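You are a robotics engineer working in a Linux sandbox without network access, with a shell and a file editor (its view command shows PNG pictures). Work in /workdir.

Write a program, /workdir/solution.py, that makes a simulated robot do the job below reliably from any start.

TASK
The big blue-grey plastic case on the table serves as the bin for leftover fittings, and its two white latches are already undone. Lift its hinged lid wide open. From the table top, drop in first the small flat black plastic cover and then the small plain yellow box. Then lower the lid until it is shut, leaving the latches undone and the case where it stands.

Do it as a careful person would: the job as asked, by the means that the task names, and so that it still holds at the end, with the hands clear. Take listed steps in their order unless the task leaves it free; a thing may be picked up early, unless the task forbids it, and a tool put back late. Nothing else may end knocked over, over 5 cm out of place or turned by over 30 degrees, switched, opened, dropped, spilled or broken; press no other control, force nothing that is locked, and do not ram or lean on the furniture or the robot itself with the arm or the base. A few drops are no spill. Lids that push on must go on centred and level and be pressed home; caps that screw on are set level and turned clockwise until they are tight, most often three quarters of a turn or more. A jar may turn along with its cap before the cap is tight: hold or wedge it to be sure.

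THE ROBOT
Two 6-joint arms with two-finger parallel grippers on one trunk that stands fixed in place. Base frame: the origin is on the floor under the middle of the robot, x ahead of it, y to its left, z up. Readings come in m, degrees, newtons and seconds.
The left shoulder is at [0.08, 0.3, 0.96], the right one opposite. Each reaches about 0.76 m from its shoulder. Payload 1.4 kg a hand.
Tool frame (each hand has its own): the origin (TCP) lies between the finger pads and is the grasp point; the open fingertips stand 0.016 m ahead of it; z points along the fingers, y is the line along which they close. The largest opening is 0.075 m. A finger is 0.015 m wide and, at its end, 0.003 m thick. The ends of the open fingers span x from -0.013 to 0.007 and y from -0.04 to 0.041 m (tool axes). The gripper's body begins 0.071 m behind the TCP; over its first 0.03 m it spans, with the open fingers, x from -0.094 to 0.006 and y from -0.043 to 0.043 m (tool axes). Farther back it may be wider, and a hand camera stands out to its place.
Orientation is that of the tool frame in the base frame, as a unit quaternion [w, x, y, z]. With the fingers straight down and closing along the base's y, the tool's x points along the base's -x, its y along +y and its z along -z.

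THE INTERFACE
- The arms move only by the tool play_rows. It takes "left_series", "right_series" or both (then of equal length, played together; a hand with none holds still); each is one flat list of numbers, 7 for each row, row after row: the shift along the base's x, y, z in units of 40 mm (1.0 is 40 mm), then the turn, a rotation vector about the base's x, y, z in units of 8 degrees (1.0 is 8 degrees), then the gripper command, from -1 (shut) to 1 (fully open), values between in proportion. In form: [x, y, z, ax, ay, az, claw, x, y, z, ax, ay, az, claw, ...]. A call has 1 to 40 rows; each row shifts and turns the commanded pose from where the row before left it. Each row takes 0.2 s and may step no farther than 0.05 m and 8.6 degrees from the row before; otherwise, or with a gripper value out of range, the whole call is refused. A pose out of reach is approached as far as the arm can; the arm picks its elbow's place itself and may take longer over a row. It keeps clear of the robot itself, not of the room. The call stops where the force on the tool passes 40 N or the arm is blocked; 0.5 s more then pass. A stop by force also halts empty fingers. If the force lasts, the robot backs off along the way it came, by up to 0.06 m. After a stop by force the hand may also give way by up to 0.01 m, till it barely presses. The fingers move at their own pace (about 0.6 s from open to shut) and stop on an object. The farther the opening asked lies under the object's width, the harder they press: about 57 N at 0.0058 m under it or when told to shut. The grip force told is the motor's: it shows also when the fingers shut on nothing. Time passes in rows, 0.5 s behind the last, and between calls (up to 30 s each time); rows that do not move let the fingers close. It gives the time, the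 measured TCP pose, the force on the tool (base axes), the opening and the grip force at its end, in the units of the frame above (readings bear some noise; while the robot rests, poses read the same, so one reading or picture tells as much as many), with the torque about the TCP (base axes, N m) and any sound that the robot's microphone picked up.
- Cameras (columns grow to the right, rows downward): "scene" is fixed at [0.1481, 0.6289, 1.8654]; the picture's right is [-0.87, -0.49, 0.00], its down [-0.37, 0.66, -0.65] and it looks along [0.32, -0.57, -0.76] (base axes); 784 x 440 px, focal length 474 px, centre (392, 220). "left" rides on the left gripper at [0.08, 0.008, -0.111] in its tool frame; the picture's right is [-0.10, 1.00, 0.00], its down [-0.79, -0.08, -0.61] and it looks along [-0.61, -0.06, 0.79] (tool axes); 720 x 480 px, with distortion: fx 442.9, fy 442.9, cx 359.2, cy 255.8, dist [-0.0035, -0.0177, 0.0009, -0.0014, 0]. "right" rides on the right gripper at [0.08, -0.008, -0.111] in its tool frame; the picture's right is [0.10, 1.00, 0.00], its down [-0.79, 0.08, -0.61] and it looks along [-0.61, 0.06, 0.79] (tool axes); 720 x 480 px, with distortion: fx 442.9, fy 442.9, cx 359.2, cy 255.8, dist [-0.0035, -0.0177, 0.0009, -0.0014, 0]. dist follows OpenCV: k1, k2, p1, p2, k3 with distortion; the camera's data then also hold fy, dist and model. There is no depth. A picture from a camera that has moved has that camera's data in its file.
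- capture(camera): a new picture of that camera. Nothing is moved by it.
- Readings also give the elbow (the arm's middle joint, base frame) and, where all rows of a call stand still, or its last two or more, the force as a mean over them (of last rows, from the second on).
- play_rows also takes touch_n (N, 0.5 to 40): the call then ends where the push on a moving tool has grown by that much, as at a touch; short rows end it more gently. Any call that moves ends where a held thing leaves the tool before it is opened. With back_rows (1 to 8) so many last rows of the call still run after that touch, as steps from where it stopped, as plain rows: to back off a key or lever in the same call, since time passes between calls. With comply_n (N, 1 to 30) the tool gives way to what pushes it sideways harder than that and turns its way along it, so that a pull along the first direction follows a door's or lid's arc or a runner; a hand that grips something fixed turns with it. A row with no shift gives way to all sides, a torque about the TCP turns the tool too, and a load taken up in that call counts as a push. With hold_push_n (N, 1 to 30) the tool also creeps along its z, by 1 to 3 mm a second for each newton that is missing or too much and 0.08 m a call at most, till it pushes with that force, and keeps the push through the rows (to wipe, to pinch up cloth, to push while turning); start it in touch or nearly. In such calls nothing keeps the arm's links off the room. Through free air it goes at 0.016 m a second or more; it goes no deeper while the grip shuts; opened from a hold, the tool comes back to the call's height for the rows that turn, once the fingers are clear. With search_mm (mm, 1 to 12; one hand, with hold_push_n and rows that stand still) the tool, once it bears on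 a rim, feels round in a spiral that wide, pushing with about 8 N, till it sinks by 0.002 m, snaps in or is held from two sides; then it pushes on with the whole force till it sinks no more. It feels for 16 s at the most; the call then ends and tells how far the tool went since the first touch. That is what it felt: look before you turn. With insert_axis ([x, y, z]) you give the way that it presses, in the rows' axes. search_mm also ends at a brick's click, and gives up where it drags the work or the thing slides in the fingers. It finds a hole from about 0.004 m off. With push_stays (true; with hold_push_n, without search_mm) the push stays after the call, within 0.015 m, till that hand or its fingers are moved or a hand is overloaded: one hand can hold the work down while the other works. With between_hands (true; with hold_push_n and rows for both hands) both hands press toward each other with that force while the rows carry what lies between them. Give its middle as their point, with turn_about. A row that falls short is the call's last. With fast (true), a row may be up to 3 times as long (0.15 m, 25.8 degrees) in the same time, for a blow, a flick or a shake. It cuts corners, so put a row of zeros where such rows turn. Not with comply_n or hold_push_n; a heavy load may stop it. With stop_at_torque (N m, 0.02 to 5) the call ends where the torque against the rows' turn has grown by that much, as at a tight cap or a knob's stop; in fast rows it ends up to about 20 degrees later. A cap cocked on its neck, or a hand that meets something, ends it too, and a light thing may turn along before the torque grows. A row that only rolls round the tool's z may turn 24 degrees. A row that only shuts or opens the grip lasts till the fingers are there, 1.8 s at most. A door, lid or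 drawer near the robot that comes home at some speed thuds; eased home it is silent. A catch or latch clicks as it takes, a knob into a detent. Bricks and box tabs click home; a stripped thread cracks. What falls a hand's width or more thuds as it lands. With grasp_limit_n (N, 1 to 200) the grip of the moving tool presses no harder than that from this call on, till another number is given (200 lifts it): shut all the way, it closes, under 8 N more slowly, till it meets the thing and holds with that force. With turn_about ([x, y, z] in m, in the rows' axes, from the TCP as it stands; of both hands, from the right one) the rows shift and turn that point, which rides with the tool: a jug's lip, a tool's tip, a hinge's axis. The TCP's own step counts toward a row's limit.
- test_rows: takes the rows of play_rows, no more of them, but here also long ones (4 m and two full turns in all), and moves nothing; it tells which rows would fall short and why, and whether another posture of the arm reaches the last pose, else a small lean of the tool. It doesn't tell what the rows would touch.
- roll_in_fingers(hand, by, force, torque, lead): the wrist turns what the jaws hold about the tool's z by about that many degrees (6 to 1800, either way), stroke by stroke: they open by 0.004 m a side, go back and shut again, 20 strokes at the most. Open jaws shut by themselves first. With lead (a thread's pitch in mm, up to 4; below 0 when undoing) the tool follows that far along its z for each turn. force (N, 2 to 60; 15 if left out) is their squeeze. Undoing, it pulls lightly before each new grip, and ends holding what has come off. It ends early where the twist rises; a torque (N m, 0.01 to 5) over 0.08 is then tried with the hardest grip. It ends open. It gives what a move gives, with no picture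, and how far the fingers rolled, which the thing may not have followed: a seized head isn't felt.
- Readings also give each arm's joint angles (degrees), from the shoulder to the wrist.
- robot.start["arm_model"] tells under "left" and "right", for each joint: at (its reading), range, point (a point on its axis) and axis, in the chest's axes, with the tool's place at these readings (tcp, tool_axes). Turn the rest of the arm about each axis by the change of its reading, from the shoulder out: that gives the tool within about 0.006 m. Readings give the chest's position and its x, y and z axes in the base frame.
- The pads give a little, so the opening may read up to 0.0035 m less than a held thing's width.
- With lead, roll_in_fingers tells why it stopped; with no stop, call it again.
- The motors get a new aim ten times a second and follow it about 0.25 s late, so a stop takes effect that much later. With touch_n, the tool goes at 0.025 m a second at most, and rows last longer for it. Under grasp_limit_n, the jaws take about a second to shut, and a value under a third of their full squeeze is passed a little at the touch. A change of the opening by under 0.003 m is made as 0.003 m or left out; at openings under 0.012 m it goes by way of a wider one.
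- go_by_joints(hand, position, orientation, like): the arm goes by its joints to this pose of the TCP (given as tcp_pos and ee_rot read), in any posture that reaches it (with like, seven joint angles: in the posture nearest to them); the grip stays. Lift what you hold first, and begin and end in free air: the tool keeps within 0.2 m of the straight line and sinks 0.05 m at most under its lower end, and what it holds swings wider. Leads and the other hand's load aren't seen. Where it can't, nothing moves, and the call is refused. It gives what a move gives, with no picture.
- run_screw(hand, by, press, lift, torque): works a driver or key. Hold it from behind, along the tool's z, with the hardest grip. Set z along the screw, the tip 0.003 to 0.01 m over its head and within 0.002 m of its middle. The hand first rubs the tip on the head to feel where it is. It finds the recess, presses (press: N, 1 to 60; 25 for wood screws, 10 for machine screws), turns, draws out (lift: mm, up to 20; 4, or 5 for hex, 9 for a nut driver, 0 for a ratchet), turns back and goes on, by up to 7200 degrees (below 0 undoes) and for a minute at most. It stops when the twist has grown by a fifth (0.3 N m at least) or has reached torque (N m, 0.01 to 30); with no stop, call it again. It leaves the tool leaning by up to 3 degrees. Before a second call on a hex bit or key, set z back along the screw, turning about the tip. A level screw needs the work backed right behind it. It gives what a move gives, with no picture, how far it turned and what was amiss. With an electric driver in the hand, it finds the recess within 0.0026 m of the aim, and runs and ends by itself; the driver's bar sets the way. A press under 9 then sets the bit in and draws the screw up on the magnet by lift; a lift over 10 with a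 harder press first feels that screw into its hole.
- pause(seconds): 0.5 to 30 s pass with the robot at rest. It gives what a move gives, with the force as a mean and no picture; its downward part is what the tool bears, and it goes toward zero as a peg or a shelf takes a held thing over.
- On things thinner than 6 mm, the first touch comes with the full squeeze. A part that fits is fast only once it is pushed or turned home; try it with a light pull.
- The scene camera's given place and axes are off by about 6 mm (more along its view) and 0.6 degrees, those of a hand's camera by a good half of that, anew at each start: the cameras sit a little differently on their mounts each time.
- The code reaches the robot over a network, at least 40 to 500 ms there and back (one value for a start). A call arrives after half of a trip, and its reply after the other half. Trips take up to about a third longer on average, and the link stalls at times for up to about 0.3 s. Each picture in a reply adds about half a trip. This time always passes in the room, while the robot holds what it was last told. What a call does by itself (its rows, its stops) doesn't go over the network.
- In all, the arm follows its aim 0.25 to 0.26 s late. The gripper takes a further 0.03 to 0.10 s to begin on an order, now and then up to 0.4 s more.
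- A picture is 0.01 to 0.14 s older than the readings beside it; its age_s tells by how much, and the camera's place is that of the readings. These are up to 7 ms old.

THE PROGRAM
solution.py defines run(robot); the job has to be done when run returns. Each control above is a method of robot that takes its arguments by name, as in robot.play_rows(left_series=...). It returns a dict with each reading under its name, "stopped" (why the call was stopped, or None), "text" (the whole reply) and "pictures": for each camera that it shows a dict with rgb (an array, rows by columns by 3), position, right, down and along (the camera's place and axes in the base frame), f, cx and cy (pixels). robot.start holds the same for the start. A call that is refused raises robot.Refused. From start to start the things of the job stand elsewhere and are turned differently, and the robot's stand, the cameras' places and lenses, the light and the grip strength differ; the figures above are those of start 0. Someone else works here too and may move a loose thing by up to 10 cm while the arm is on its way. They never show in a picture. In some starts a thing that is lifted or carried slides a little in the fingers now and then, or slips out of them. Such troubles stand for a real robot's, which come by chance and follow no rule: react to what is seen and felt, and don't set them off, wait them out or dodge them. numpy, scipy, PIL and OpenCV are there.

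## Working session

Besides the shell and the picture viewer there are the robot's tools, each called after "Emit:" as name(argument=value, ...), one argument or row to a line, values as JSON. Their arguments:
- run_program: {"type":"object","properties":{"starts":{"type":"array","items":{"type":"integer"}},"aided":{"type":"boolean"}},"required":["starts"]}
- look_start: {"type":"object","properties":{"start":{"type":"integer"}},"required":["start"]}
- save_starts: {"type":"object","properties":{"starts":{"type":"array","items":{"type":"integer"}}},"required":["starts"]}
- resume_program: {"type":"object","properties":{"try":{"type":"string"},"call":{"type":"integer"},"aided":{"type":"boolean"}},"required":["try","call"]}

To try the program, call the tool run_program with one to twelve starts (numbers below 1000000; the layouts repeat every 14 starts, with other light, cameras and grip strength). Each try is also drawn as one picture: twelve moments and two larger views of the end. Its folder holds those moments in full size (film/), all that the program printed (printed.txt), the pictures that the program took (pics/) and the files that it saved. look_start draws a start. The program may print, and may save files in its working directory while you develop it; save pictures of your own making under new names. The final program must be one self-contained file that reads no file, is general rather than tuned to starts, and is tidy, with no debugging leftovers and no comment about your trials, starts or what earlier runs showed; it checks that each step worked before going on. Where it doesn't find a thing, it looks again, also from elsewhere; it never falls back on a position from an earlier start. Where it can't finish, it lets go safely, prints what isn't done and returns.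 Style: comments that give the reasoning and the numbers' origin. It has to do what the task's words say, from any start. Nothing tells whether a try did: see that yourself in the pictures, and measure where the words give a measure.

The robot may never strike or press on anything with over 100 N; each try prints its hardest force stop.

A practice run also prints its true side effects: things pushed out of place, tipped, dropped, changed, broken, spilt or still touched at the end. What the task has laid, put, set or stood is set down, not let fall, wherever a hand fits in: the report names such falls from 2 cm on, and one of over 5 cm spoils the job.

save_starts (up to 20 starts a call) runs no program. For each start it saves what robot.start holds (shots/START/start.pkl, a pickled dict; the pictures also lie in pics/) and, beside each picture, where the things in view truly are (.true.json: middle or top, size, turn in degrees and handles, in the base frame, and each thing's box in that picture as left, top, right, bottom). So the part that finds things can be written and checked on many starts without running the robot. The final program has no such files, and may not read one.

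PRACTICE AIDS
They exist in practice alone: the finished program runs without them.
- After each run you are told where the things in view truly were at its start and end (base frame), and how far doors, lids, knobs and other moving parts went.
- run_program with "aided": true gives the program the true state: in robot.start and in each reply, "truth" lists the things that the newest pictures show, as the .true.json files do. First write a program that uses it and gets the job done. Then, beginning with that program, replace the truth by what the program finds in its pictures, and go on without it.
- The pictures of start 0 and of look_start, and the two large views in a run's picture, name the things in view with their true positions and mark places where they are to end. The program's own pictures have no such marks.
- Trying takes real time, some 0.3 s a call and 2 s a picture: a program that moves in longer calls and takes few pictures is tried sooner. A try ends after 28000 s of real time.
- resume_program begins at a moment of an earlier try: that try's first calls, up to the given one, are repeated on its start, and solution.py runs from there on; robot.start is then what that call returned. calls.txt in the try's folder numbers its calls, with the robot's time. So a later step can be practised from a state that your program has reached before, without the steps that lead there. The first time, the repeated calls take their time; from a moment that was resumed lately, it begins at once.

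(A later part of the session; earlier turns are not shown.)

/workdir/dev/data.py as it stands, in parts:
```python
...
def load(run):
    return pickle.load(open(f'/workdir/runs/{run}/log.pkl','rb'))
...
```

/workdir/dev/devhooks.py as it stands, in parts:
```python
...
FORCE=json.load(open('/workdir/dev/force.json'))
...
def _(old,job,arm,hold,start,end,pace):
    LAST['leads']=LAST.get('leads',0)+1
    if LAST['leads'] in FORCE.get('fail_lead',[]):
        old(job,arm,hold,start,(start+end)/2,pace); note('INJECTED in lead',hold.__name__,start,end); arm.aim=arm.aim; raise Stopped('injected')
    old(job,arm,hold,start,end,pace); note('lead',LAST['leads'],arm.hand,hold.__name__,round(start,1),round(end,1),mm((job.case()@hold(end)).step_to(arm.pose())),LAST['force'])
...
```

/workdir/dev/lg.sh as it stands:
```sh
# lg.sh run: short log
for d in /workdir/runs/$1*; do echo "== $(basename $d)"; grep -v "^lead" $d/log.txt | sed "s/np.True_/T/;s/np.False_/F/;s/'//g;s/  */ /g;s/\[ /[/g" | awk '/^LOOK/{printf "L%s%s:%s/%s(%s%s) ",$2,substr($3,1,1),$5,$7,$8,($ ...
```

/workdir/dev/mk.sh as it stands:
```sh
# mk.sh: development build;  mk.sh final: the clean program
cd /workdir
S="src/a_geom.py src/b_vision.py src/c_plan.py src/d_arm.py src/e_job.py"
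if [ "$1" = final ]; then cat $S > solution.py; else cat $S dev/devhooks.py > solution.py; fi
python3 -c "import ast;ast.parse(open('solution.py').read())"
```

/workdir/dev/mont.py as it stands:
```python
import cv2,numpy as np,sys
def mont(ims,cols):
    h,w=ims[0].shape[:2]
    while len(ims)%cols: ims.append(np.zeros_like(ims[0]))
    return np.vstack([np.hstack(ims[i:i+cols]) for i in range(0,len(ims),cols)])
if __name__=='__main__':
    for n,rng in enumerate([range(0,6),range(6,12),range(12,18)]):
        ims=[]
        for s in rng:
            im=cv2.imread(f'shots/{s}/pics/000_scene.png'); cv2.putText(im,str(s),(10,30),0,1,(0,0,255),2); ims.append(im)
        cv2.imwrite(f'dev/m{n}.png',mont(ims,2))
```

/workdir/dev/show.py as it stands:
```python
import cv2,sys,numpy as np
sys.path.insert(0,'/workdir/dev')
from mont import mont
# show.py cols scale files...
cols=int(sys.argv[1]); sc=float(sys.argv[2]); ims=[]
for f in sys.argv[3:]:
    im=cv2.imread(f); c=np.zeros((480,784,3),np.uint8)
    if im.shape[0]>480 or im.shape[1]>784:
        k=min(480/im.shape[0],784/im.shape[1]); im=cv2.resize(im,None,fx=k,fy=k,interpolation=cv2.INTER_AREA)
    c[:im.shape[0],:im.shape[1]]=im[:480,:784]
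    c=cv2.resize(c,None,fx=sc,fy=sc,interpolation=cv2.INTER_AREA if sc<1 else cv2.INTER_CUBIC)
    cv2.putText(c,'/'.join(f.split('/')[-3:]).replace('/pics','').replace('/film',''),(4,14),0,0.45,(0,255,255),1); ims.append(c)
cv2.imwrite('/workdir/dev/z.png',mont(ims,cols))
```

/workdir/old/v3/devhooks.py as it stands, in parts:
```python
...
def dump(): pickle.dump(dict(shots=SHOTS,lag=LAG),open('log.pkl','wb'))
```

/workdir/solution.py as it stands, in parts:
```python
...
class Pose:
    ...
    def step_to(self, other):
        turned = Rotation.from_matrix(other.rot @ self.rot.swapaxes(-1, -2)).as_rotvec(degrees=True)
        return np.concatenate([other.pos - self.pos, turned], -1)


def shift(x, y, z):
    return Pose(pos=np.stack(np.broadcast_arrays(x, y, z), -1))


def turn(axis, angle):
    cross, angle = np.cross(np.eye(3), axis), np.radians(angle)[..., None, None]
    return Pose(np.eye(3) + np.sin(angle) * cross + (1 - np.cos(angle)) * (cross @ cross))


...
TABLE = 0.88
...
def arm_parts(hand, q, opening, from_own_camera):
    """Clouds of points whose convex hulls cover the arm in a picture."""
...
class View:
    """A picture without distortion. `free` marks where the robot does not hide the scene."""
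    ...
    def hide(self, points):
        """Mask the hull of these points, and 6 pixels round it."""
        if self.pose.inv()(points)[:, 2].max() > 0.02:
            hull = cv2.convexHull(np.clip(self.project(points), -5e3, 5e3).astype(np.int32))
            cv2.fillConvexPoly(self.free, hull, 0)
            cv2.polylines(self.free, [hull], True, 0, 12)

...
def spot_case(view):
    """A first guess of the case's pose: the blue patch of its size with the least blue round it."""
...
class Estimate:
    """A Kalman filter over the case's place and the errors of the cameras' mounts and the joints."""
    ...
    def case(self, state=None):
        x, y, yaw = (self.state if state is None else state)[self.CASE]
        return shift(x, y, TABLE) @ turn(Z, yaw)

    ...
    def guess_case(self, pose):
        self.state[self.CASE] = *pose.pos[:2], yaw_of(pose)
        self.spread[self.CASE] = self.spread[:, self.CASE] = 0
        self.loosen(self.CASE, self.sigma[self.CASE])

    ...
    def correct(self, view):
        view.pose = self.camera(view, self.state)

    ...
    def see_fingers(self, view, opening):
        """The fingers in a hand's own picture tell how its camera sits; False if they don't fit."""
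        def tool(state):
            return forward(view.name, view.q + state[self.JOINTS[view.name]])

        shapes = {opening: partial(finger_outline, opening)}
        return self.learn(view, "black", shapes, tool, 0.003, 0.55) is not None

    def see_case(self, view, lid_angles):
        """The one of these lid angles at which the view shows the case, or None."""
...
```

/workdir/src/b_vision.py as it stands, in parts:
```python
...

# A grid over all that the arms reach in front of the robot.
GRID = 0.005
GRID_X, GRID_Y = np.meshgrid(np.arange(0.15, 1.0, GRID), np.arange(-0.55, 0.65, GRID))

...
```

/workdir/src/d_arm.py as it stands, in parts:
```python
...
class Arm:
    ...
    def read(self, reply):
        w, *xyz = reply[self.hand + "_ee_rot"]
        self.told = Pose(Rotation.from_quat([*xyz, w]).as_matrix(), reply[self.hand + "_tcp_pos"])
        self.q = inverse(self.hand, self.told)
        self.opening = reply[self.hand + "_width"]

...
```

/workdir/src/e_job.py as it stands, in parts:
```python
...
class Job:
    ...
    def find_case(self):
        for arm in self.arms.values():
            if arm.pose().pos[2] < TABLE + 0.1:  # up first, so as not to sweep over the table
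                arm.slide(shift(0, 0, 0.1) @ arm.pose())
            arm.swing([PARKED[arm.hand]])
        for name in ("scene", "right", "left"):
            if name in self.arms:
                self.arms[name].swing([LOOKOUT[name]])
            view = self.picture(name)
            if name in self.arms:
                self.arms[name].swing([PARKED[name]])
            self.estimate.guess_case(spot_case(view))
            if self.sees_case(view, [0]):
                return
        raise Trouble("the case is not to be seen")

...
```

Emit:
run_program(
  starts=[2,5,10,7,13],
  aided=true,
)

```text
start 2: the program ran to its end; ended at 31 s after 14 calls; force stops 0; side effects: none; picture: runs/016_start2/film.png
truly, at the start (base frame, m): hinge case lid middle [0.57, 0.159, 0.994], turned to -0.0 degrees (shut 0.0, open 100.0); stay cover middle [0.396, -0.116, 0.888], turned 12.0 degrees; hinge case middle [0.57, 0.16, 0.93], turned -30.0 degrees; bit box middle [0.41, -0.01, 0.919], turned -180.0 degrees; hinge case right latch middle [0.574, -0.053, 0.952], turned to 80.0 degrees (shut 0.0, open 80.0); pipe bender lever middle [0.532, 0.592, 0.945], turned to 0.0 degrees (shut 0.0, open 100.0); hinge case left latch middle [0.384, 0.057, 0.952], turned to 80.0 degrees (shut 0.0, open 80.0); socket parts drawer middle [0.524, 0.157, 0.749], slid to 0.0 (shut 0.0, open 0.372); last length of the pipe in the bender middle [0.58, 0.574, 0.92], turned to 0.0 degrees (shut 0.0, open 30.0); breakers drawer middle [0.524, 0.612, 0.749], slid to 0.0 (shut 0.0, open 0.372); small wall unit middle [0.41, -0.68, 0.725], turned -90.0 degrees
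truly, at the end (base frame, m): hinge case lid middle [0.57, 0.159, 0.994], turned to -0.0 degrees (shut 0.0, open 100.0); stay cover middle [0.396, -0.116, 0.888], turned 12.0 degrees; hinge case middle [0.57, 0.16, 0.93], turned -30.0 degrees; bit box middle [0.41, -0.01, 0.919], turned -180.0 degrees; pipe bender lever middle [0.532, 0.592, 0.945], turned to 0.0 degrees (shut 0.0, open 100.0); last length of the pipe in the bender middle [0.58, 0.574, 0.92], turned to 0.0 degrees (shut 0.0, open 30.0); hinge case left latch middle [0.384, 0.057, 0.952], turned to 80.0 degrees (shut 0.0, open 80.0); small wall unit middle [0.41, -0.68, 0.725], turned -90.0 degrees
truly, parts that move: hinge case lid turns from 0 (shut) to 100 (open) degrees: -0 at the start, -0 to -0 on the way, -0 at the end; hinge case right latch turns from 0 (shut) to 80 (open) degrees: 80 at the start, 80 to 80 on the way, 80 at the end; pipe bender lever turns from 0 (shut) to 100 (open) degrees: 0 at the start, 0 to 0 on the way, 0 at the end; hinge case left latch turns from 0 (shut) to 80 (open) degrees: 80 at the start, 80 to 80 on the way, 80 at the end; socket parts drawer slides from 0 (shut) to 372 (open) mm: 0 at the start, 0 to 0 on the way, 0 at the end; last length of the pipe in the bender turns from 0 (shut) to 30 (open) degrees: 0 at the start, 0 to 0 on the way, 0 at the end; breakers drawer slides from 0 (shut) to 372 (open) mm: 0 at the start, 0 to 0 on the way, 0 at the end; fourth length of the pipe in the bender turns from 0 (shut) to 23 (open) degrees: 0 at the start, 0 to 0 on the way, 0 at the end

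start 5: the program ran to its end; ended at 29 s after 14 calls; force stops 0; side effects: none; picture: runs/016_start5/film.png
truly, at the start (base frame, m): hinge case lid middle [0.57, 0.109, 0.994], turned to -0.0 degrees (shut 0.0, open 100.0); stay cover middle [0.553, -0.163, 0.888], turned -30.0 degrees; hinge case middle [0.57, 0.11, 0.93], turned -30.0 degrees; bit box middle [0.41, -0.06, 0.919], turned -180.0 degrees; hinge case right latch middle [0.574, -0.103, 0.952], turned to 80.0 degrees (shut 0.0, open 80.0); hinge case left latch middle [0.384, 0.007, 0.952], turned to 80.0 degrees (shut 0.0, open 80.0); socket parts drawer middle [0.524, 0.107, 0.749], slid to 0.0 (shut 0.0, open 0.372); pipe bender lever middle [0.532, 0.542, 0.945], turned to 0.0 degrees (shut 0.0, open 100.0); last length of the pipe in the bender middle [0.58, 0.524, 0.92], turned to 0.0 degrees (shut 0.0, open 30.0); breakers drawer middle [0.524, 0.562, 0.749], slid to 0.0 (shut 0.0, open 0.372); insulating tape middle [0.79, -0.11, 0.889], turned -90.0 degrees; pipe bender roller middle [0.556, 0.66, 0.92], turned to 0.0 degrees (shut 0.0, open 360.0)
truly, at the end (base frame, m): hinge case lid middle [0.57, 0.109, 0.994], turned to -0.0 degrees (shut 0.0, open 100.0); stay cover middle [0.553, -0.163, 0.888], turned -30.0 degrees; hinge case middle [0.57, 0.11, 0.93], turned -30.0 degrees; bit box middle [0.41, -0.06, 0.919], turned -180.0 degrees; pipe bender lever middle [0.532, 0.542, 0.945], turned to 0.0 degrees (shut 0.0, open 100.0); last length of the pipe in the bender middle [0.58, 0.524, 0.92], turned to 0.0 degrees (shut 0.0, open 30.0); pipe bender roller middle [0.556, 0.66, 0.92], turned to 0.0 degrees (shut 0.0, open 360.0); breakers drawer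 middle [0.524, 0.562, 0.749], slid to 0.0 (shut 0.0, open 0.372); cup hinge middle [0.612, 0.191, 0.895], turned -24.0 degrees
truly, parts that move: hinge case lid turns from 0 (shut) to 100 (open) degrees: -0 at the start, -0 to -0 on the way, -0 at the end; hinge case right latch turns from 0 (shut) to 80 (open) degrees: 80 at the start, 80 to 80 on the way, 80 at the end; hinge case left latch turns from 0 (shut) to 80 (open) degrees: 80 at the start, 80 to 80 on the way, 80 at the end; socket parts drawer slides from 0 (shut) to 372 (open) mm: 0 at the start, 0 to 0 on the way, 0 at the end; pipe bender lever turns from 0 (shut) to 100 (open) degrees: 0 at the start, 0 to 0 on the way, 0 at the end; last length of the pipe in the bender turns from 0 (shut) to 30 (open) degrees: 0 at the start, 0 to 0 on the way, 0 at the end; breakers drawer slides from 0 (shut) to 372 (open) mm: 0 at the start, 0 to 0 on the way, 0 at the end; pipe bender roller turns from 0 (shut) to 360 (open) degrees: 0 at the start, 0 to 0 on the way, 0 at the end

start 10: the program ran to its end; ended at 27 s after 14 calls; force stops 0; side effects: none; picture: runs/016_start10/film.png
truly, at the start (base frame, m): hinge case lid middle [0.57, 0.209, 0.994], turned to -0.0 degrees (shut 0.0, open 100.0); stay cover middle [0.481, -0.072, 0.888], turned 144.0 degrees; hinge case middle [0.57, 0.21, 0.93], turned -30.0 degrees; bit box middle [0.41, 0.04, 0.919], turned -180.0 degrees; hinge case left latch middle [0.384, 0.107, 0.952], turned to 80.0 degrees (shut 0.0, open 80.0); socket parts drawer middle [0.524, 0.207, 0.749], slid to 0.0 (shut 0.0, open 0.372); hinge case right latch middle [0.574, -0.003, 0.952], turned to 80.0 degrees (shut 0.0, open 80.0); pipe bender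 lever middle [0.532, 0.642, 0.945], turned to 0.0 degrees (shut 0.0, open 100.0); small wall unit middle [0.41, -0.63, 0.725], turned -90.0 degrees; last length of the pipe in the bender middle [0.58, 0.624, 0.92], turned to 0.0 degrees (shut 0.0, open 30.0); breakers drawer middle [0.524, 0.662, 0.749], slid to 0.0 (shut 0.0, open 0.372)
truly, at the end (base frame, m): hinge case lid middle [0.57, 0.209, 0.994], turned to -0.0 degrees (shut 0.0, open 100.0); stay cover middle [0.481, -0.072, 0.888], turned 144.0 degrees; hinge case middle [0.57, 0.21, 0.93], turned -30.0 degrees; bit box middle [0.41, 0.04, 0.919], turned -180.0 degrees; cup hinge middle [0.509, 0.352, 0.895], turned -36.0 degrees; cup hinge middle [0.464, 0.274, 0.895], turned -28.0 degrees; cup hinge middle [0.419, 0.196, 0.895], turned -29.0 degrees; pipe bender lever middle [0.532, 0.642, 0.945], turned to 0.0 degrees (shut 0.0, open 100.0); last length of the pipe in the bender middle [0.58, 0.624, 0.92], turned to 0.0 degrees (shut 0.0, open 30.0); hinge case left latch middle [0.384, 0.107, 0.952], turned to 80.0 degrees (shut 0.0, open 80.0); small wall unit middle [0.41, -0.63, 0.725], turned -90.0 degrees; pipe bender roller middle [0.556, 0.76, 0.92], turned to 0.0 degrees (shut 0.0, open 360.0)
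truly, parts that move: hinge case lid turns from 0 (shut) to 100 (open) degrees: -0 at the start, -0 to -0 on the way, -0 at the end; hinge case left latch turns from 0 (shut) to 80 (open) degrees: 80 at the start, 80 to 80 on the way, 80 at the end; socket parts drawer slides from 0 (shut) to 372 (open) mm: 0 at the start, 0 to 0 on the way, 0 at the end; hinge case right latch turns from 0 (shut) to 80 (open) degrees: 80 at the start, 80 to 80 on the way, 80 at the end; pipe bender lever turns from 0 (shut) to 100 (open) degrees: 0 at the start, 0 to 0 on the way, 0 at the end; last length of the pipe in the bender turns from 0 (shut) to 30 (open) degrees: 0 at the start, 0 to 0 on the way, 0 at the end; breakers drawer slides from 0 (shut) to 372 (open) mm: 0 at the start, 0 to 0 on the way, 0 at the end; pipe bender roller turns from 0 (shut) to 360 (open) degrees: 0 at the start, 0 to 0 on the way, 0 at the end

start 7: the program ran to its end; ended at 25 s after 14 calls; force stops 0; side effects: none; picture: runs/016_start7/film.png
truly, at the start (base frame, m): hinge case lid middle [0.57, 0.159, 0.994], turned to -0.0 degrees (shut 0.0, open 100.0); stay cover middle [0.503, -0.121, 0.888], turned 116.0 degrees; hinge case middle [0.57, 0.16, 0.93], turned -30.0 degrees; bit box middle [0.41, -0.01, 0.919], turned -180.0 degrees; hinge case right latch middle [0.574, -0.053, 0.952], turned to 80.0 degrees (shut 0.0, open 80.0); pipe bender lever middle [0.532, 0.592, 0.945], turned to 0.0 degrees (shut 0.0, open 100.0); hinge case left latch middle [0.384, 0.057, 0.952], turned to 80.0 degrees (shut 0.0, open 80.0); socket parts drawer middle [0.524, 0.157, 0.749], slid to 0.0 (shut 0.0, open 0.372); last length of the pipe in the bender middle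 [0.58, 0.574, 0.92], turned to 0.0 degrees (shut 0.0, open 30.0); breakers drawer middle [0.524, 0.612, 0.749], slid to 0.0 (shut 0.0, open 0.372); fourth length of the pipe in the bender middle [0.58, 0.658, 0.92], turned to 0.0 degrees (shut 0.0, open 23.0); small wall unit middle [0.41, -0.68, 0.725], turned -90.0 degrees; third length of the pipe in the bender middle [0.58, 0.681, 0.92], turned to 0.0 degrees (shut 0.0, open 23.0); pipe bender roller middle [0.556, 0.71, 0.92], turned to 0.0 degrees (shut 0.0, open 360.0)
truly, at the end (base frame, m): hinge case lid middle [0.57, 0.159, 0.994], turned to -0.0 degrees (shut 0.0, open 100.0); stay cover middle [0.503, -0.121, 0.888], turned 116.0 degrees; hinge case middle [0.57, 0.16, 0.93], turned -30.0 degrees; bit box middle [0.41, -0.01, 0.919], turned -180.0 degrees; pipe bender lever middle [0.532, 0.592, 0.945], turned to 0.0 degrees (shut 0.0, open 100.0); last length of the pipe in the bender middle [0.58, 0.574, 0.92], turned to 0.0 degrees (shut 0.0, open 30.0); fourth length of the pipe in the bender middle [0.58, 0.658, 0.92], turned to 0.0 degrees (shut 0.0, open 23.0); third length of the pipe in the bender middle [0.58, 0.681, 0.92], turned to 0.0 degrees (shut 0.0, open 23.0); pipe bender roller middle [0.556, 0.71, 0.92], turned to 0.0 degrees (shut 0.0, open 360.0); hinge case left latch middle [0.384, 0.057, 0.952], turned to 80.0 degrees (shut 0.0, open 80.0); breakers drawer middle [0.524, 0.612, 0.749], slid to 0.0 (shut 0.0, open 0.372); small wall unit middle [0.41, -0.68, 0.725], turned -90.0 degrees
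truly, parts that move: hinge case lid turns from 0 (shut) to 100 (open) degrees: -0 at the start, -0 to -0 on the way, -0 at the end; hinge case right latch turns from 0 (shut) to 80 (open) degrees: 80 at the start, 80 to 80 on the way, 80 at the end; pipe bender lever turns from 0 (shut) to 100 (open) degrees: 0 at the start, 0 to 0 on the way, 0 at the end; hinge case left latch turns from 0 (shut) to 80 (open) degrees: 80 at the start, 80 to 80 on the way, 80 at the end; socket parts drawer slides from 0 (shut) to 372 (open) mm: 0 at the start, 0 to 0 on the way, 0 at the end; last length of the pipe in the bender turns from 0 (shut) to 30 (open) degrees: 0 at the start, 0 to 0 on the way, 0 at the end; breakers drawer slides from 0 (shut) to 372 (open) mm: 0 at the start, 0 to 0 on the way, 0 at the end; fourth length of the pipe in the bender turns from 0 (shut) to 23 (open) degrees: 0 at the start, 0 to 0 on the way, 0 at the end

start 13: the program ran to its end; ended at 27 s after 14 calls; force stops 0; side effects: none; picture: runs/016_start13/film.png
truly, at the start (base frame, m): hinge case lid middle [0.57, 0.109, 0.994], turned to -0.0 degrees (shut 0.0, open 100.0); stay cover middle [0.407, -0.181, 0.888], turned -144.0 degrees; hinge case middle [0.57, 0.11, 0.93], turned -30.0 degrees; bit box middle [0.41, -0.06, 0.919], turned -180.0 degrees; hinge case right latch middle [0.574, -0.103, 0.952], turned to 80.0 degrees (shut 0.0, open 80.0); hinge case left latch middle [0.384, 0.007, 0.952], turned to 80.0 degrees (shut 0.0, open 80.0); socket parts drawer middle [0.524, 0.107, 0.749], slid to 0.0 (shut 0.0, open 0.372); pipe bender lever middle [0.532, 0.542, 0.945], turned to 0.0 degrees (shut 0.0, open 100.0); last length of the pipe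 in the bender middle [0.58, 0.524, 0.92], turned to 0.0 degrees (shut 0.0, open 30.0); breakers drawer middle [0.524, 0.562, 0.749], slid to 0.0 (shut 0.0, open 0.372); insulating tape middle [0.79, -0.11, 0.889], turned -90.0 degrees; pipe bender roller middle [0.556, 0.66, 0.92], turned to 0.0 degrees (shut 0.0, open 360.0)
truly, at the end (base frame, m): hinge case lid middle [0.57, 0.109, 0.994], turned to -0.0 degrees (shut 0.0, open 100.0); stay cover middle [0.407, -0.181, 0.888], turned -144.0 degrees; hinge case middle [0.57, 0.11, 0.93], turned -30.0 degrees; bit box middle [0.41, -0.06, 0.919], turned -180.0 degrees; pipe bender lever middle [0.532, 0.542, 0.945], turned to 0.0 degrees (shut 0.0, open 100.0); last length of the pipe in the bender middle [0.58, 0.524, 0.92], turned to 0.0 degrees (shut 0.0, open 30.0); pipe bender roller middle [0.556, 0.66, 0.92], turned to 0.0 degrees (shut 0.0, open 360.0); breakers drawer middle [0.524, 0.562, 0.749], slid to 0.0 (shut 0.0, open 0.372)
truly, parts that move: hinge case lid turns from 0 (shut) to 100 (open) degrees: -0 at the start, -0 to -0 on the way, -0 at the end; hinge case right latch turns from 0 (shut) to 80 (open) degrees: 80 at the start, 80 to 80 on the way, 80 at the end; hinge case left latch turns from 0 (shut) to 80 (open) degrees: 80 at the start, 80 to 80 on the way, 80 at the end; socket parts drawer slides from 0 (shut) to 372 (open) mm: 0 at the start, 0 to 0 on the way, 0 at the end; pipe bender lever turns from 0 (shut) to 100 (open) degrees: 0 at the start, 0 to 0 on the way, 0 at the end; last length of the pipe in the bender turns from 0 (shut) to 30 (open) degrees: 0 at the start, 0 to 0 on the way, 0 at the end; breakers drawer slides from 0 (shut) to 372 (open) mm: 0 at the start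, 0 to 0 on the way, 0 at the end; pipe bender roller turns from 0 (shut) to 360 (open) degrees: 0 at the start, 0 to 0 on the way, 0 at the end
```

```bash
cd /workdir && cat runs/016_start*/log.txt | cut -c1-120; python3 dev/show.py 4 0.5 runs/016_start*/v0[23].jpg
```

```text
LOOK 1 scene seen None true -0.0 0  0
LOOK 2 right seen None true -0.0 0  0
LOOK 3 left seen 0.0 true -0.0 0.85 blue 122
LOOK 1 scene seen None true -0.0 0  0
LOOK 2 right seen None true -0.0 0  0
LOOK 3 left seen 0.0 true -0.0 0.99 blue 148
LOOK 1 scene seen None true -0.0 0  0
LOOK 2 right seen None true -0.0 0  0
LOOK 3 left seen 0.0 true -0.0 0.95 blue 127
LOOK 1 scene seen None true -0.0 0  0
LOOK 2 right seen None true -0.0 0  0
LOOK 3 left seen 0.0 true -0.0 0.99 blue 143
LOOK 1 scene seen None true -0.0 0  0
LOOK 2 right seen None true -0.0 0  0
LOOK 3 left seen 0.0 true -0.0 0.91 blue 122
```

View /workdir/dev/z.png

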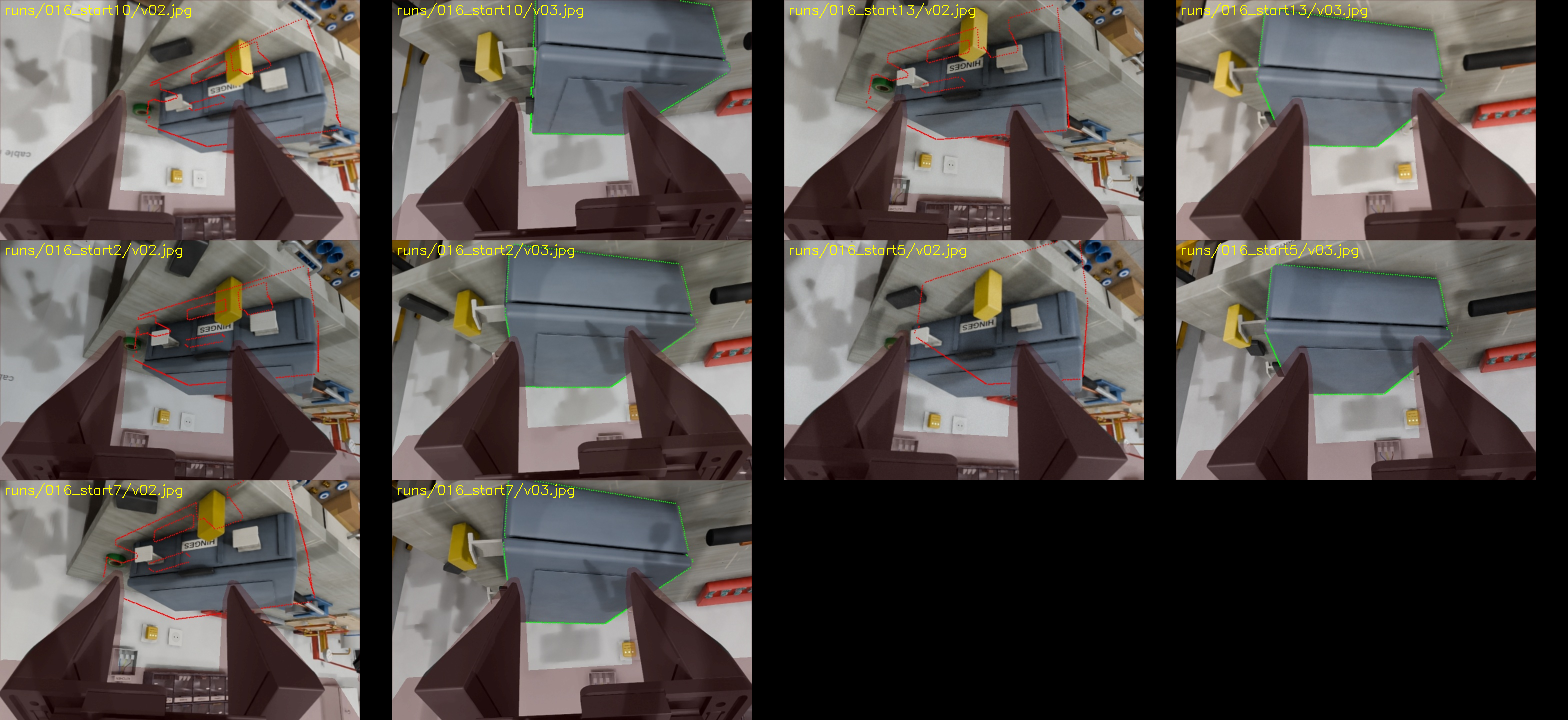

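```bash
cd /workdir && bash dev/mk.sh final && cat > dev/t_lookout2.py <<'E'
import sys,json,pickle,glob
sys.path.insert(0,'/workdir')
from solution import *
np.set_printoptions(precision=1,suppress=True)
for f in sorted(glob.glob('/workdir/runs/016*/log.pkl')):
    shots=pickle.load(open(f,'rb'))['shots']
    for d in shots[:3]:
        h=d['name']; pic=dict(d['pic']); pic['rgb']=cv2.imdecode(pic['rgb'],1)
        v=View(pic,h,d['q']); e=Estimate()
        if h!='scene': e.see_fingers(v,0.075)
        e.correct(v)
        for a,(q,o) in d['arms'].items():
            for part in arm_parts(a,q,o,a==h): v.hide(part)
        t=d['truth']['hinge case']; true=shift(*t['centre'][:2],TABLE)@turn(Z,t['yaw'])
        g=spot_case(v); e.guess_case(g); ok=e.see_case(v,[0])
        m=lambda p:(true.step_to(p)*[1e3,1e3,1e3,1,1,1])[[0,1,5]]
        print(f.split('/')[-2],h,'guess',m(g),ok,'fit',m(e.case()))
E
time python3 dev/t_lookout2.py
```

```text
016_start10 scene guess [15. 45.  0.] 0 fit [ 6.3 28.5 -0.2]
016_start10 right guess [-55. -45.  15.] 0 fit [-38.3  27.3   4.9]
016_start10 left guess [-60.  30.   0.] 0 fit [-1.7 -1.2  0.5]
016_start13 scene guess [-15.  -5.   0.] 0 fit [-6.4  6.4 -0.2]
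016_start13 right guess [-30. -75.   0.] 0 fit [ 11.9 -18.   -2.1]
016_start13 left guess [-80.  35.  -5.] 0 fit [-9.5 -9.8 -1.4]
016_start2 scene guess [  5. -20.   0.] 0 fit [ -2.8 -14.4  -0.1]
016_start2 right guess [-40. -15.   5.] 0 fit [-17.7  11.3   2.6]
016_start2 left guess [-65.  15. -10.] 0 fit [-10.  -17.8  -2.3]
016_start5 scene guess [10. 25.  0.] 0 fit [ 5.5 19.6  0.2]
016_start5 right guess [-70.   5. -90.] None fit [-70.   5. -90.]
016_start5 left guess [-70.  40.  -5.] 0 fit [-6.1 -0.7 -0. ]
016_start7 scene guess [ 40. -30.   0.] 0 fit [ 20.  -15.1  -0.6]
016_start7 right guess [ -70. -100.   10.] 0 fit [-4.9 -3.8  1.5]
016_start7 left guess [-75.  20. -10.] 0 fit [-11.3 -23.5  -3.6]
real	0m8.258s
user	0m8.338s
sys	0m0.128s
```

```bash
cd /workdir && sed -i 's/for name in ("scene", "right", "left"):/for name in ("scene", "left", "right"):/' src/e_job.py && echo '{"blind":"scene","press":true,"fail_carry":true}' > dev/force.json; bash dev/mk.sh
```

```text
(no output)
```

Emit:
run_program(
  starts=[2,7],
  aided=true,
)

```text
start 2: the program ran to its end; ended at 578 s after 201 calls; force stops 0; side effects: none; picture: runs/017_start2/film.png
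truly, at the start (base frame, m): hinge case lid middle [0.57, 0.159, 0.994], turned to -0.0 degrees (shut 0.0, open 100.0); stay cover middle [0.396, -0.116, 0.888], turned 12.0 degrees; hinge case middle [0.57, 0.16, 0.93], turned -30.0 degrees; bit box middle [0.41, -0.01, 0.919], turned -180.0 degrees; hinge case right latch middle [0.574, -0.053, 0.952], turned to 80.0 degrees (shut 0.0, open 80.0); pipe bender lever middle [0.532, 0.592, 0.945], turned to 0.0 degrees (shut 0.0, open 100.0); hinge case left latch middle [0.384, 0.057, 0.952], turned to 80.0 degrees (shut 0.0, open 80.0); socket parts drawer middle [0.524, 0.157, 0.749], slid to 0.0 (shut 0.0, open 0.372); last length of the pipe in the bender middle [0.58, 0.574, 0.92], turned to 0.0 degrees (shut 0.0, open 30.0); breakers drawer middle [0.524, 0.612, 0.749], slid to 0.0 (shut 0.0, open 0.372); small wall unit middle [0.41, -0.68, 0.725], turned -90.0 degrees
truly, at the end (base frame, m): hinge case lid middle [0.57, 0.159, 0.994], turned to -0.0 degrees (shut 0.0, open 100.0); stay cover middle [0.551, 0.116, 0.913], turned -88.0 degrees; hinge case middle [0.57, 0.16, 0.93], turned -30.0 degrees; bit box middle [0.442, 0.177, 0.912], turned 121.0 degrees; pipe bender lever middle [0.532, 0.592, 0.945], turned to 0.0 degrees (shut 0.0, open 100.0); cup hinge middle [0.509, 0.302, 0.895], turned -36.0 degrees; cup hinge middle [0.464, 0.224, 0.895], turned -28.0 degrees; last length of the pipe in the bender middle [0.58, 0.574, 0.92], turned to 0.0 degrees (shut 0.0, open 30.0); cup hinge middle [0.612, 0.241, 0.895], turned -24.0 degrees; hinge case left latch middle [0.384, 0.058, 0.952], turned to 80.0 degrees (shut 0.0, open 80.0); cup hinge middle [0.568, 0.165, 0.895], turned -35.0 degrees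; small wall unit middle [0.41, -0.68, 0.725], turned -90.0 degrees
truly, parts that move: hinge case lid turns from 0 (shut) to 100 (open) degrees: -0 at the start, -0 to 95 on the way, -0 at the end; hinge case right latch turns from 0 (shut) to 80 (open) degrees: 80 at the start, 80 to 80 on the way, 80 at the end; pipe bender lever turns from 0 (shut) to 100 (open) degrees: 0 at the start, 0 to 0 on the way, 0 at the end; hinge case left latch turns from 0 (shut) to 80 (open) degrees: 80 at the start, 80 to 80 on the way, 80 at the end; socket parts drawer slides from 0 (shut) to 372 (open) mm: 0 at the start, 0 to 0 on the way, 0 at the end; last length of the pipe in the bender turns from 0 (shut) to 30 (open) degrees: 0 at the start, 0 to 0 on the way, 0 at the end; breakers drawer slides from 0 (shut) to 372 (open) mm: 0 at the start, 0 to 0 on the way, 0 at the end
Trouble: injected.
Done: the cover and the box are in the case, and its lid is shut.

start 7: the program ran to its end; ended at 599 s after 265 calls; force stops 0; side effects: none; picture: runs/017_start7/film.png
truly, at the start (base frame, m): hinge case lid middle [0.57, 0.159, 0.994], turned to -0.0 degrees (shut 0.0, open 100.0); stay cover middle [0.503, -0.121, 0.888], turned 116.0 degrees; hinge case middle [0.57, 0.16, 0.93], turned -30.0 degrees; bit box middle [0.41, -0.01, 0.919], turned -180.0 degrees; hinge case right latch middle [0.574, -0.053, 0.952], turned to 80.0 degrees (shut 0.0, open 80.0); pipe bender lever middle [0.532, 0.592, 0.945], turned to 0.0 degrees (shut 0.0, open 100.0); hinge case left latch middle [0.384, 0.057, 0.952], turned to 80.0 degrees (shut 0.0, open 80.0); socket parts drawer middle [0.524, 0.157, 0.749], slid to 0.0 (shut 0.0, open 0.372);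 last length of the pipe in the bender middle [0.58, 0.574, 0.92], turned to 0.0 degrees (shut 0.0, open 30.0); breakers drawer middle [0.524, 0.612, 0.749], slid to 0.0 (shut 0.0, open 0.372); fourth length of the pipe in the bender middle [0.58, 0.658, 0.92], turned to 0.0 degrees (shut 0.0, open 23.0); small wall unit middle [0.41, -0.68, 0.725], turned -90.0 degrees; third length of the pipe in the bender middle [0.58, 0.681, 0.92], turned to 0.0 degrees (shut 0.0, open 23.0); pipe bender roller middle [0.556, 0.71, 0.92], turned to 0.0 degrees (shut 0.0, open 360.0)
truly, at the end (base frame, m): hinge case lid middle [0.57, 0.159, 0.994], turned to -0.0 degrees (shut 0.0, open 100.0); stay cover middle [0.579, 0.122, 0.906], turned -133.0 degrees; hinge case middle [0.571, 0.16, 0.93], turned -30.0 degrees; bit box middle [0.457, 0.167, 0.912], turned 159.0 degrees; pipe bender lever middle [0.532, 0.592, 0.945], turned to 0.0 degrees (shut 0.0, open 100.0); cup hinge middle [0.51, 0.302, 0.895], turned -36.0 degrees; cup hinge middle [0.465, 0.224, 0.895], turned -29.0 degrees; last length of the pipe in the bender middle [0.58, 0.574, 0.92], turned to 0.0 degrees (shut 0.0, open 30.0); fourth length of the pipe in the bender middle [0.58, 0.658, 0.92], turned to 0.0 degrees (shut 0.0, open 23.0); third length of the pipe in the bender middle [0.58, 0.681, 0.92], turned to 0.0 degrees (shut 0.0, open 23.0); pipe bender roller middle [0.556, 0.71, 0.92], turned to 0.0 degrees (shut 0.0, open 360.0); cup hinge middle [0.613, 0.241, 0.895], turned -24.0 degrees; hinge case left latch middle [0.384, 0.058, 0.952], turned to 80.0 degrees (shut 0.0, open 80.0); cup hinge middle [0.569, 0.165, 0.895], turned -35.0 degrees; breakers drawer middle [0.524, 0.612, 0.749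], slid to 0.0 (shut 0.0, open 0.372); small wall unit middle [0.41, -0.68, 0.725], turned -90.0 degrees
truly, parts that move: hinge case lid turns from 0 (shut) to 100 (open) degrees: -0 at the start, -0 to 96.6 on the way, -0 at the end; hinge case right latch turns from 0 (shut) to 80 (open) degrees: 80 at the start, 80 to 80 on the way, 80 at the end; pipe bender lever turns from 0 (shut) to 100 (open) degrees: 0 at the start, 0 to 0 on the way, 0 at the end; hinge case left latch turns from 0 (shut) to 80 (open) degrees: 80 at the start, 80 to 80 on the way, 80 at the end; socket parts drawer slides from 0 (shut) to 372 (open) mm: 0 at the start, 0 to 0 on the way, 0 at the end; last length of the pipe in the bender turns from 0 (shut) to 30 (open) degrees: 0 at the start, 0 to 0 on the way, 0 at the end; breakers drawer slides from 0 (shut) to 372 (open) mm: 0 at the start, 0 to 0 on the way, 0 at the end; fourth length of the pipe in the bender turns from 0 (shut) to 23 (open) degrees: 0 at the start, 0 to 0 on the way, 0 at the end
Trouble: injected.
Done: the cover and the box are in the case, and its lid is shut.
```

```bash
cd /workdir && bash dev/lg.sh 017; grep -h "^lead" runs/017_start2/log.txt | cut -c1-130
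```

```text
== 017_start2
L1s:None/-0.0(0) L2l:0.0/-0.0(0.94) L3r:0.0/-0.0(0.97) L4l:0.0/-0.0(0.96) L5l:0.0/-0.0(0.98) L6r:0.0/-0.0(0.83) L7r:0.0/-0.0(0.79) L8l:25.1/24.7(0.91) L9s:96.0/95.0(0.97) L10r:96.0/95.0(0.89) FIND yellow (1.0, 78, [-54 -230 41], 29, err, [-1 -3 2], -1, 0)
L11l:None/95.0(0.85) FIND yellow (1.0, 78, [-56 -227 38], 30, err, [-3 0 -1], 0, 0)
L12r:96.0/95.0(0.63) FIND black (0.8, 16, [-13 -324 10], 42, err, [0 2 2], 0, 0)
L13r:96.0/95.0(0.79) FIND black (0.94, 16, [-13 -332 13], 42, err, [0 -6 5], 0, 0)
PLAN (left, 10, 6, 40)
PRE 14 [0.2 7.7 -4.3 0.8] (0.87, 16, [-17 -326 9], 42, err, [-4 0 1], 0, 0)
g39.6 INJECTED in carry
g39.6 LET GO [" if len(load) and FORCE.get(fail_carry) and not LAST.get(failed_carry): LAST[failed_carry]=True; note(INJECTED in carry); raise Stopped(injected)", ^^^^^^^^^^^^^
L15s:96.0/95.0(0.97) L16r:96.0/95.0(0.7) FIND yellow None
L17r:96.0/95.0(0.92) FIND yellow (0.92, 78, [-53 -229 38], 30, err, [0 -1 -1], 0, 0)
L18l:None/95.0(0.79) FIND yellow (1.0, 78, [-54 -230 39], 30, err, [0 -3 0], 0, 0)
L19r:96.0/95.0(0.96) FIND black (0.81, 16, [-8 -339 10], 42, err, [3 -2 2], 0, 0)
L20r:96.0/95.0(0.72) FIND black (0.78, 16, [-5 -338 13], 39, err, [6 -1 5], -3, 0)
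PLAN (left, 11, 4, 40)
PRE 21 [-3.7 1.3 -1.5 -0.2] (0.9, 16, [-12 -339 8], 42, err, [-1 -3 0], 0, 0)
g39.6 g39.6 g0.0 CARRY True [2. -47. 35.]
L22r:96.0/95.0(0.69) FIND yellow (1.0, 78, [-55 -229 39], 31, err, [-2 -1 0], 1, 0)
L23l:None/95.0(0.0) FIND yellow (1.0, 78, [-53 -230 38], 30, err, [0 -3 -1], 0, 0)
PLAN (right, 6, 36, 42)
PRE 24 [0.3 -0.4 1. -1.1] (1.0, 78, [-55 -229 40], 30, err, [-1 -2 1], 0, 0)
g41.8 g41.8 g0.0 CARRY True [-102. -51. 73.]
L25r:96.0/95.0(0.91) L26l:96.0/95.0(0.96) L27r:17.0/16.7(0.81) L28r:17.0/16.6(0.72) L29s:0.0/-0.0(0.96) L30r:0.0/-0.0(0.99) L31s:0.0/-0.0(0.98) 
Trouble: injected.
Done: the cover and the box are in the case, and its lid is shut.
== 017_start7
L1s:None/-0.0(0) L2l:0.0/-0.0(0.91) L3r:0.0/-0.0(0.95) L4l:0.0/-0.0(0.96) L5l:0.0/-0.0(0.98) L6r:0.0/-0.0(0.79) L7r:0.0/-0.0(0.84) L8l:24.6/23.8(0.89) L9s:96.0/96.1(0.87) L10r:96.0/96.1(0.72) FIND yellow None
L11l:None/96.1(0.7) FIND yellow (1.0, 78, [-49 -229 39], 31, err, [5 -2 0], 1, 0)
L12r:96.0/96.1(0.7) FIND yellow (1.0, 78, [-51 -231 42], 30, err, [3 -4 3], 0, 0)
L13r:96.0/96.1(0.77) FIND black None
L14r:96.0/96.1(0.89) FIND black (0.57, 16, [-184 -364 7], -149, err, [-267 -87 -1], 65, 0)
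L15r:None/96.1(0.93) FIND black (0.69, 40, [-156 -371 20], 24, err, [-238 -94 12], 58, 0)
L16r:None/96.1(0.96) FIND black (0.59, 16, [-282 -374 9], -150, err, [-365 -97 1], 64, 0)
L17l:None/96.1(0.0) FIND black (0.61, 16, [-306 -367 8], 29, err, [-389 -90 0], 63, 0)
L18r:96.0/96.1(0.88) FIND black (0.61, 16, [87 -278 10], 145, err, [4 -2 2], -1, 0)
L19r:96.0/96.1(0.73) FIND black (0.85, 16, [83 -278 6], 146, err, [1 -1 -2], 0, 0)
PLAN (left, 47, 3, 40)
PRE 20 [2. 1.3 2.1 -0.1] (1.0, 16, [84 -275 8], 146, err, [2 1 0], 0, 0)
PULL True
L21r:None/96.1(0.66D) FIND black (0.81, 16, [71 -282 6], 146, err, [0 -2 -2], 0, 0)
L22r:96.0/96.1(0.83) FIND black (0.79, 16, [76 -281 9], 140, err, [5 0 1], -6, 0)
PLAN (left, 45, 3, 40)
PULL False
PRE 23 [4.2 -4.9 2.8 0.3] (0.82, 16, [77 -285 9], 147, err, [6 -4 1], 1, 0)
g40.3 INJECTED in carry
g40.3 LET GO [" if len(load) and FORCE.get(fail_carry) and not LAST.get(failed_carry): LAST[failed_carry]=True; note(INJECTED in carry); raise Stopped(injected)", ^^^^^^^^^^^^^
L24s:96.0/96.3(0.85) L25r:96.0/96.3(0.75) FIND yellow None
L26r:96.0/96.3(0.86) FIND yellow (0.98, 78, [-53 -230 42], 31, err, [0 -3 3], 1, 0)
L27l:None/96.3(0.0) FIND yellow (1.0, 78, [-50 -230 39], 31, err, [4 -3 0], 1, 0)
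L28r:None/96.3(0.7) FIND black (0.87, 16, [64 -272 8], 144, err, [0 1 0], 1, 0)
L29r:96.0/96.3(0.82) FIND black (0.88, 16, [66 -277 12], 145, err, [3 -4 4], 2, 0)
PLAN (left, 44, 5, 40)
PRE 30 [1.5 4.3 -3.9 -1.6] (0.96, 16, [66 -273 9], 143, err, [2 0 1], 0, 0)
PULL True
L31r:96.0/96.3(0.73) FIND black (0.86, 16, [57 -281 6], 143, err, [3 -1 -2], 0, 0)
L32r:96.0/96.3(0.8) FIND black (0.92, 16, [57 -284 12], 144, err, [2 -4 4], 1, 0)
PLAN (right, 7, 41, 40)
PRE 33 [1.8 2.9 -6.3 -0.4] (0.85, 16, [57 -281 6], 144, err, [2 0 -2], 1, 0)
g39.5 g39.5 g0.0 CARRY True [4. -45. 77.]
L34r:96.0/96.3(0.96) FIND yellow (1.0, 78, [-52 -230 41], 31, err, [1 -3 2], 1, 0)
L35l:None/96.3(0.0) FIND yellow (1.0, 78, [-51 -230 39], 31, err, [3 -3 0], 1, 0)
PLAN (right, 6, 39, 42)
PRE 36 [0.1 1.8 0.1 -0.9] (1.0, 78, [-53 -229 41], 30, err, [0 -2 2], 0, 0)
g41.8 g41.8 g0.0 CARRY True [-106. -53. 73.]
L37r:96.0/96.3(0.9) L38l:96.0/96.3(0.97) L39r:18.0/18.2(0.84) L40r:18.0/18.1(0.91) L41s:0.0/-0.0(0.94) L42r:0.0/-0.0(0.87) L43s:0.0/-0.0(0.94) 
Trouble: injected.
Done: the cover and the box are in the case, and its lid is shut.
lead 1 right hook -2.1 5.9 [ -0.7  -2.5 -29.8  -1.9   3.8  -0.2] [ 0.6 -1.  -5.4]
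lead 2 right hook 5.9 13.9 [ -1.6  -5.5 -39.3  -2.9   5.5  -0.3] [ 1.2 -0.4 -4.7]
lead 3 right hook 13.9 21.9 [ -1.6  -5.1 -24.8  -2.3   3.2  -0.1] [-8.  -5.5 -4.7]
lead 4 right hook 21.9 29.0 [ -1.9  -5.1 -18.9  -2.3   2.3  -0.1] [-10.3  -7.2  -7.2]
lead 5 left cage 25.1 35.1 [ -3.7  -5.1 -18.8   1.    3.1  -1.6] [-2.9 -1.3 -5.2]
lead 6 right hook 29.0 21.1 [ 2.2  2.8 -6.5 -0.6  0.7 -0. ] [5.1 2.5 1.3]
lead 7 left cage 35.1 99 [-2.3 -3.1  1.7  0.7 -0.4 -0.2] [-3.2 -2.9 -2.4]
lead 8 left cage 96 24 [-3.6 -0.2 -6.3  0.4  1.5 -0.5] [-1.2  1.   2. ]
lead 9 right hook 14.9 22.9 [ -1.6  -5.3 -19.3  -1.9   3.5  -0.2] [-9.7 -5.5 -6.1]
lead 10 right hook 22.9 28.0 [ -1.7  -5.5 -18.   -2.    2.9  -0.1] [-9.1 -5.2 -6.7]
lead 11 right hook 28.0 6 [ 1.   0.4 -4.3 -0.8  1.3 -0.7] [1.4 0.7 1.2]
lead 12 right hook 6 -2.1 [ 1.2  1.1  6.9  0.1 -0.3 -0.5] [-0.3  1.   3.2]
lead 13 right over_tab 12 -10 [-0.3  3.5 53.   4.9 -5.8  1.4] [-4.8 -4.4  8.8]
lead 14 right over_tab -10 12 [ 2.8 -0.9 -9.3  0.1  1.3  0.1] [-0.9 -0.9 -4. ]
```

```bash
cd /workdir && python3 dev/show.py 3 0.66 runs/017_start7/v1[3-8].jpg
```

```text
(no output)
```

View /workdir/dev/z.png

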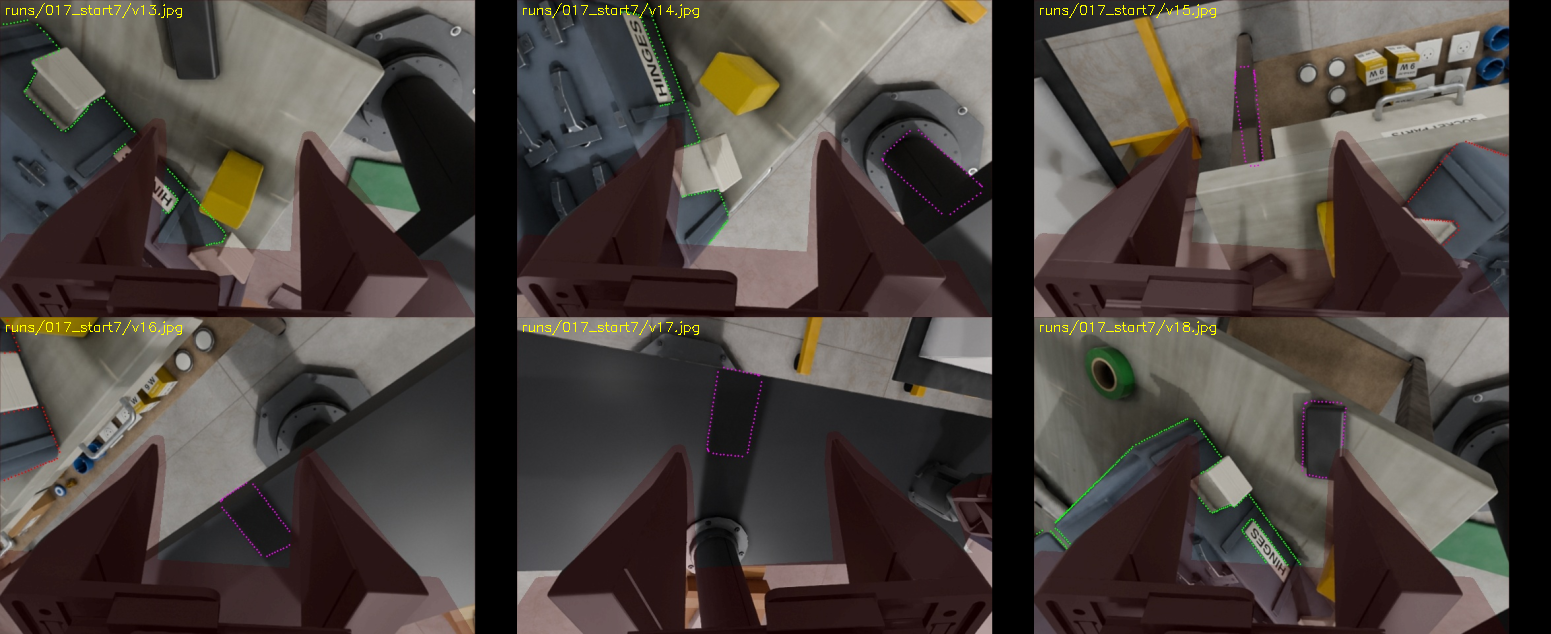

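```bash
cd /workdir && python3 - <<'E'
import json,glob
xs=set()
for f in glob.glob('shots/*/pics/*scene.true.json'):
    t=json.load(open(f)); t=t if isinstance(t,list) else t.get('things',t)
    for o in t:
        if o['name'] in('hinge case','stay cover','bit box'): xs.add((o['name'],o['centre'][0]))
for n in ('hinge case','stay cover','bit box'): print(n,sorted(x for m,x in xs if m==n))
def sub(f,a,b):
    s=open(f).read(); assert s.count(a)==1,(f,a,s.count(a)); open(f,'w').write(s.replace(a,b))
sub('src/b_vision.py','''# A grid over all that the arms reach in front of the robot.
GRID = 0.005
GRID_X, GRID_Y = np.meshgrid(np.arange(0.15, 1.0, GRID)''','''# A grid over all that the arms reach, from well in front of the robot's own black stand on.
GRID = 0.005
GRID_X, GRID_Y = np.meshgrid(np.arange(0.25, 1.0, GRID)''')
sub('dev/devhooks.py',"    if LAST['leads'] in FORCE.get('fail_lead',[]):\n",
"""    LAST.setdefault('key',str(round(TRUTH['stay cover']['centre'][0]*1e3)) if 'stay cover' in TRUTH else '')
    phase='shut' if len(job.in_case)==2 else 'open'; LAST[phase]=LAST.get(phase,0)+1
    if [phase,LAST[phase]] in FORCE.get('fail_lead',{}).get(LAST['key'],[]):
""")
json.dump({'fail_lead':{'396':[['open',3],['shut',1]],'553':[['open',5],['shut',3]],'481':[['open',7],['shut',4]]}},open('dev/force.json','w'))
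E
bash dev/mk.sh
```

```text
hinge case [0.57, 0.62]
stay cover [0.373, 0.384, 0.396, 0.404, 0.407, 0.432, 0.453, 0.471, 0.481, 0.488, 0.496, 0.503, 0.553]
bit box [0.41, 0.46]
```

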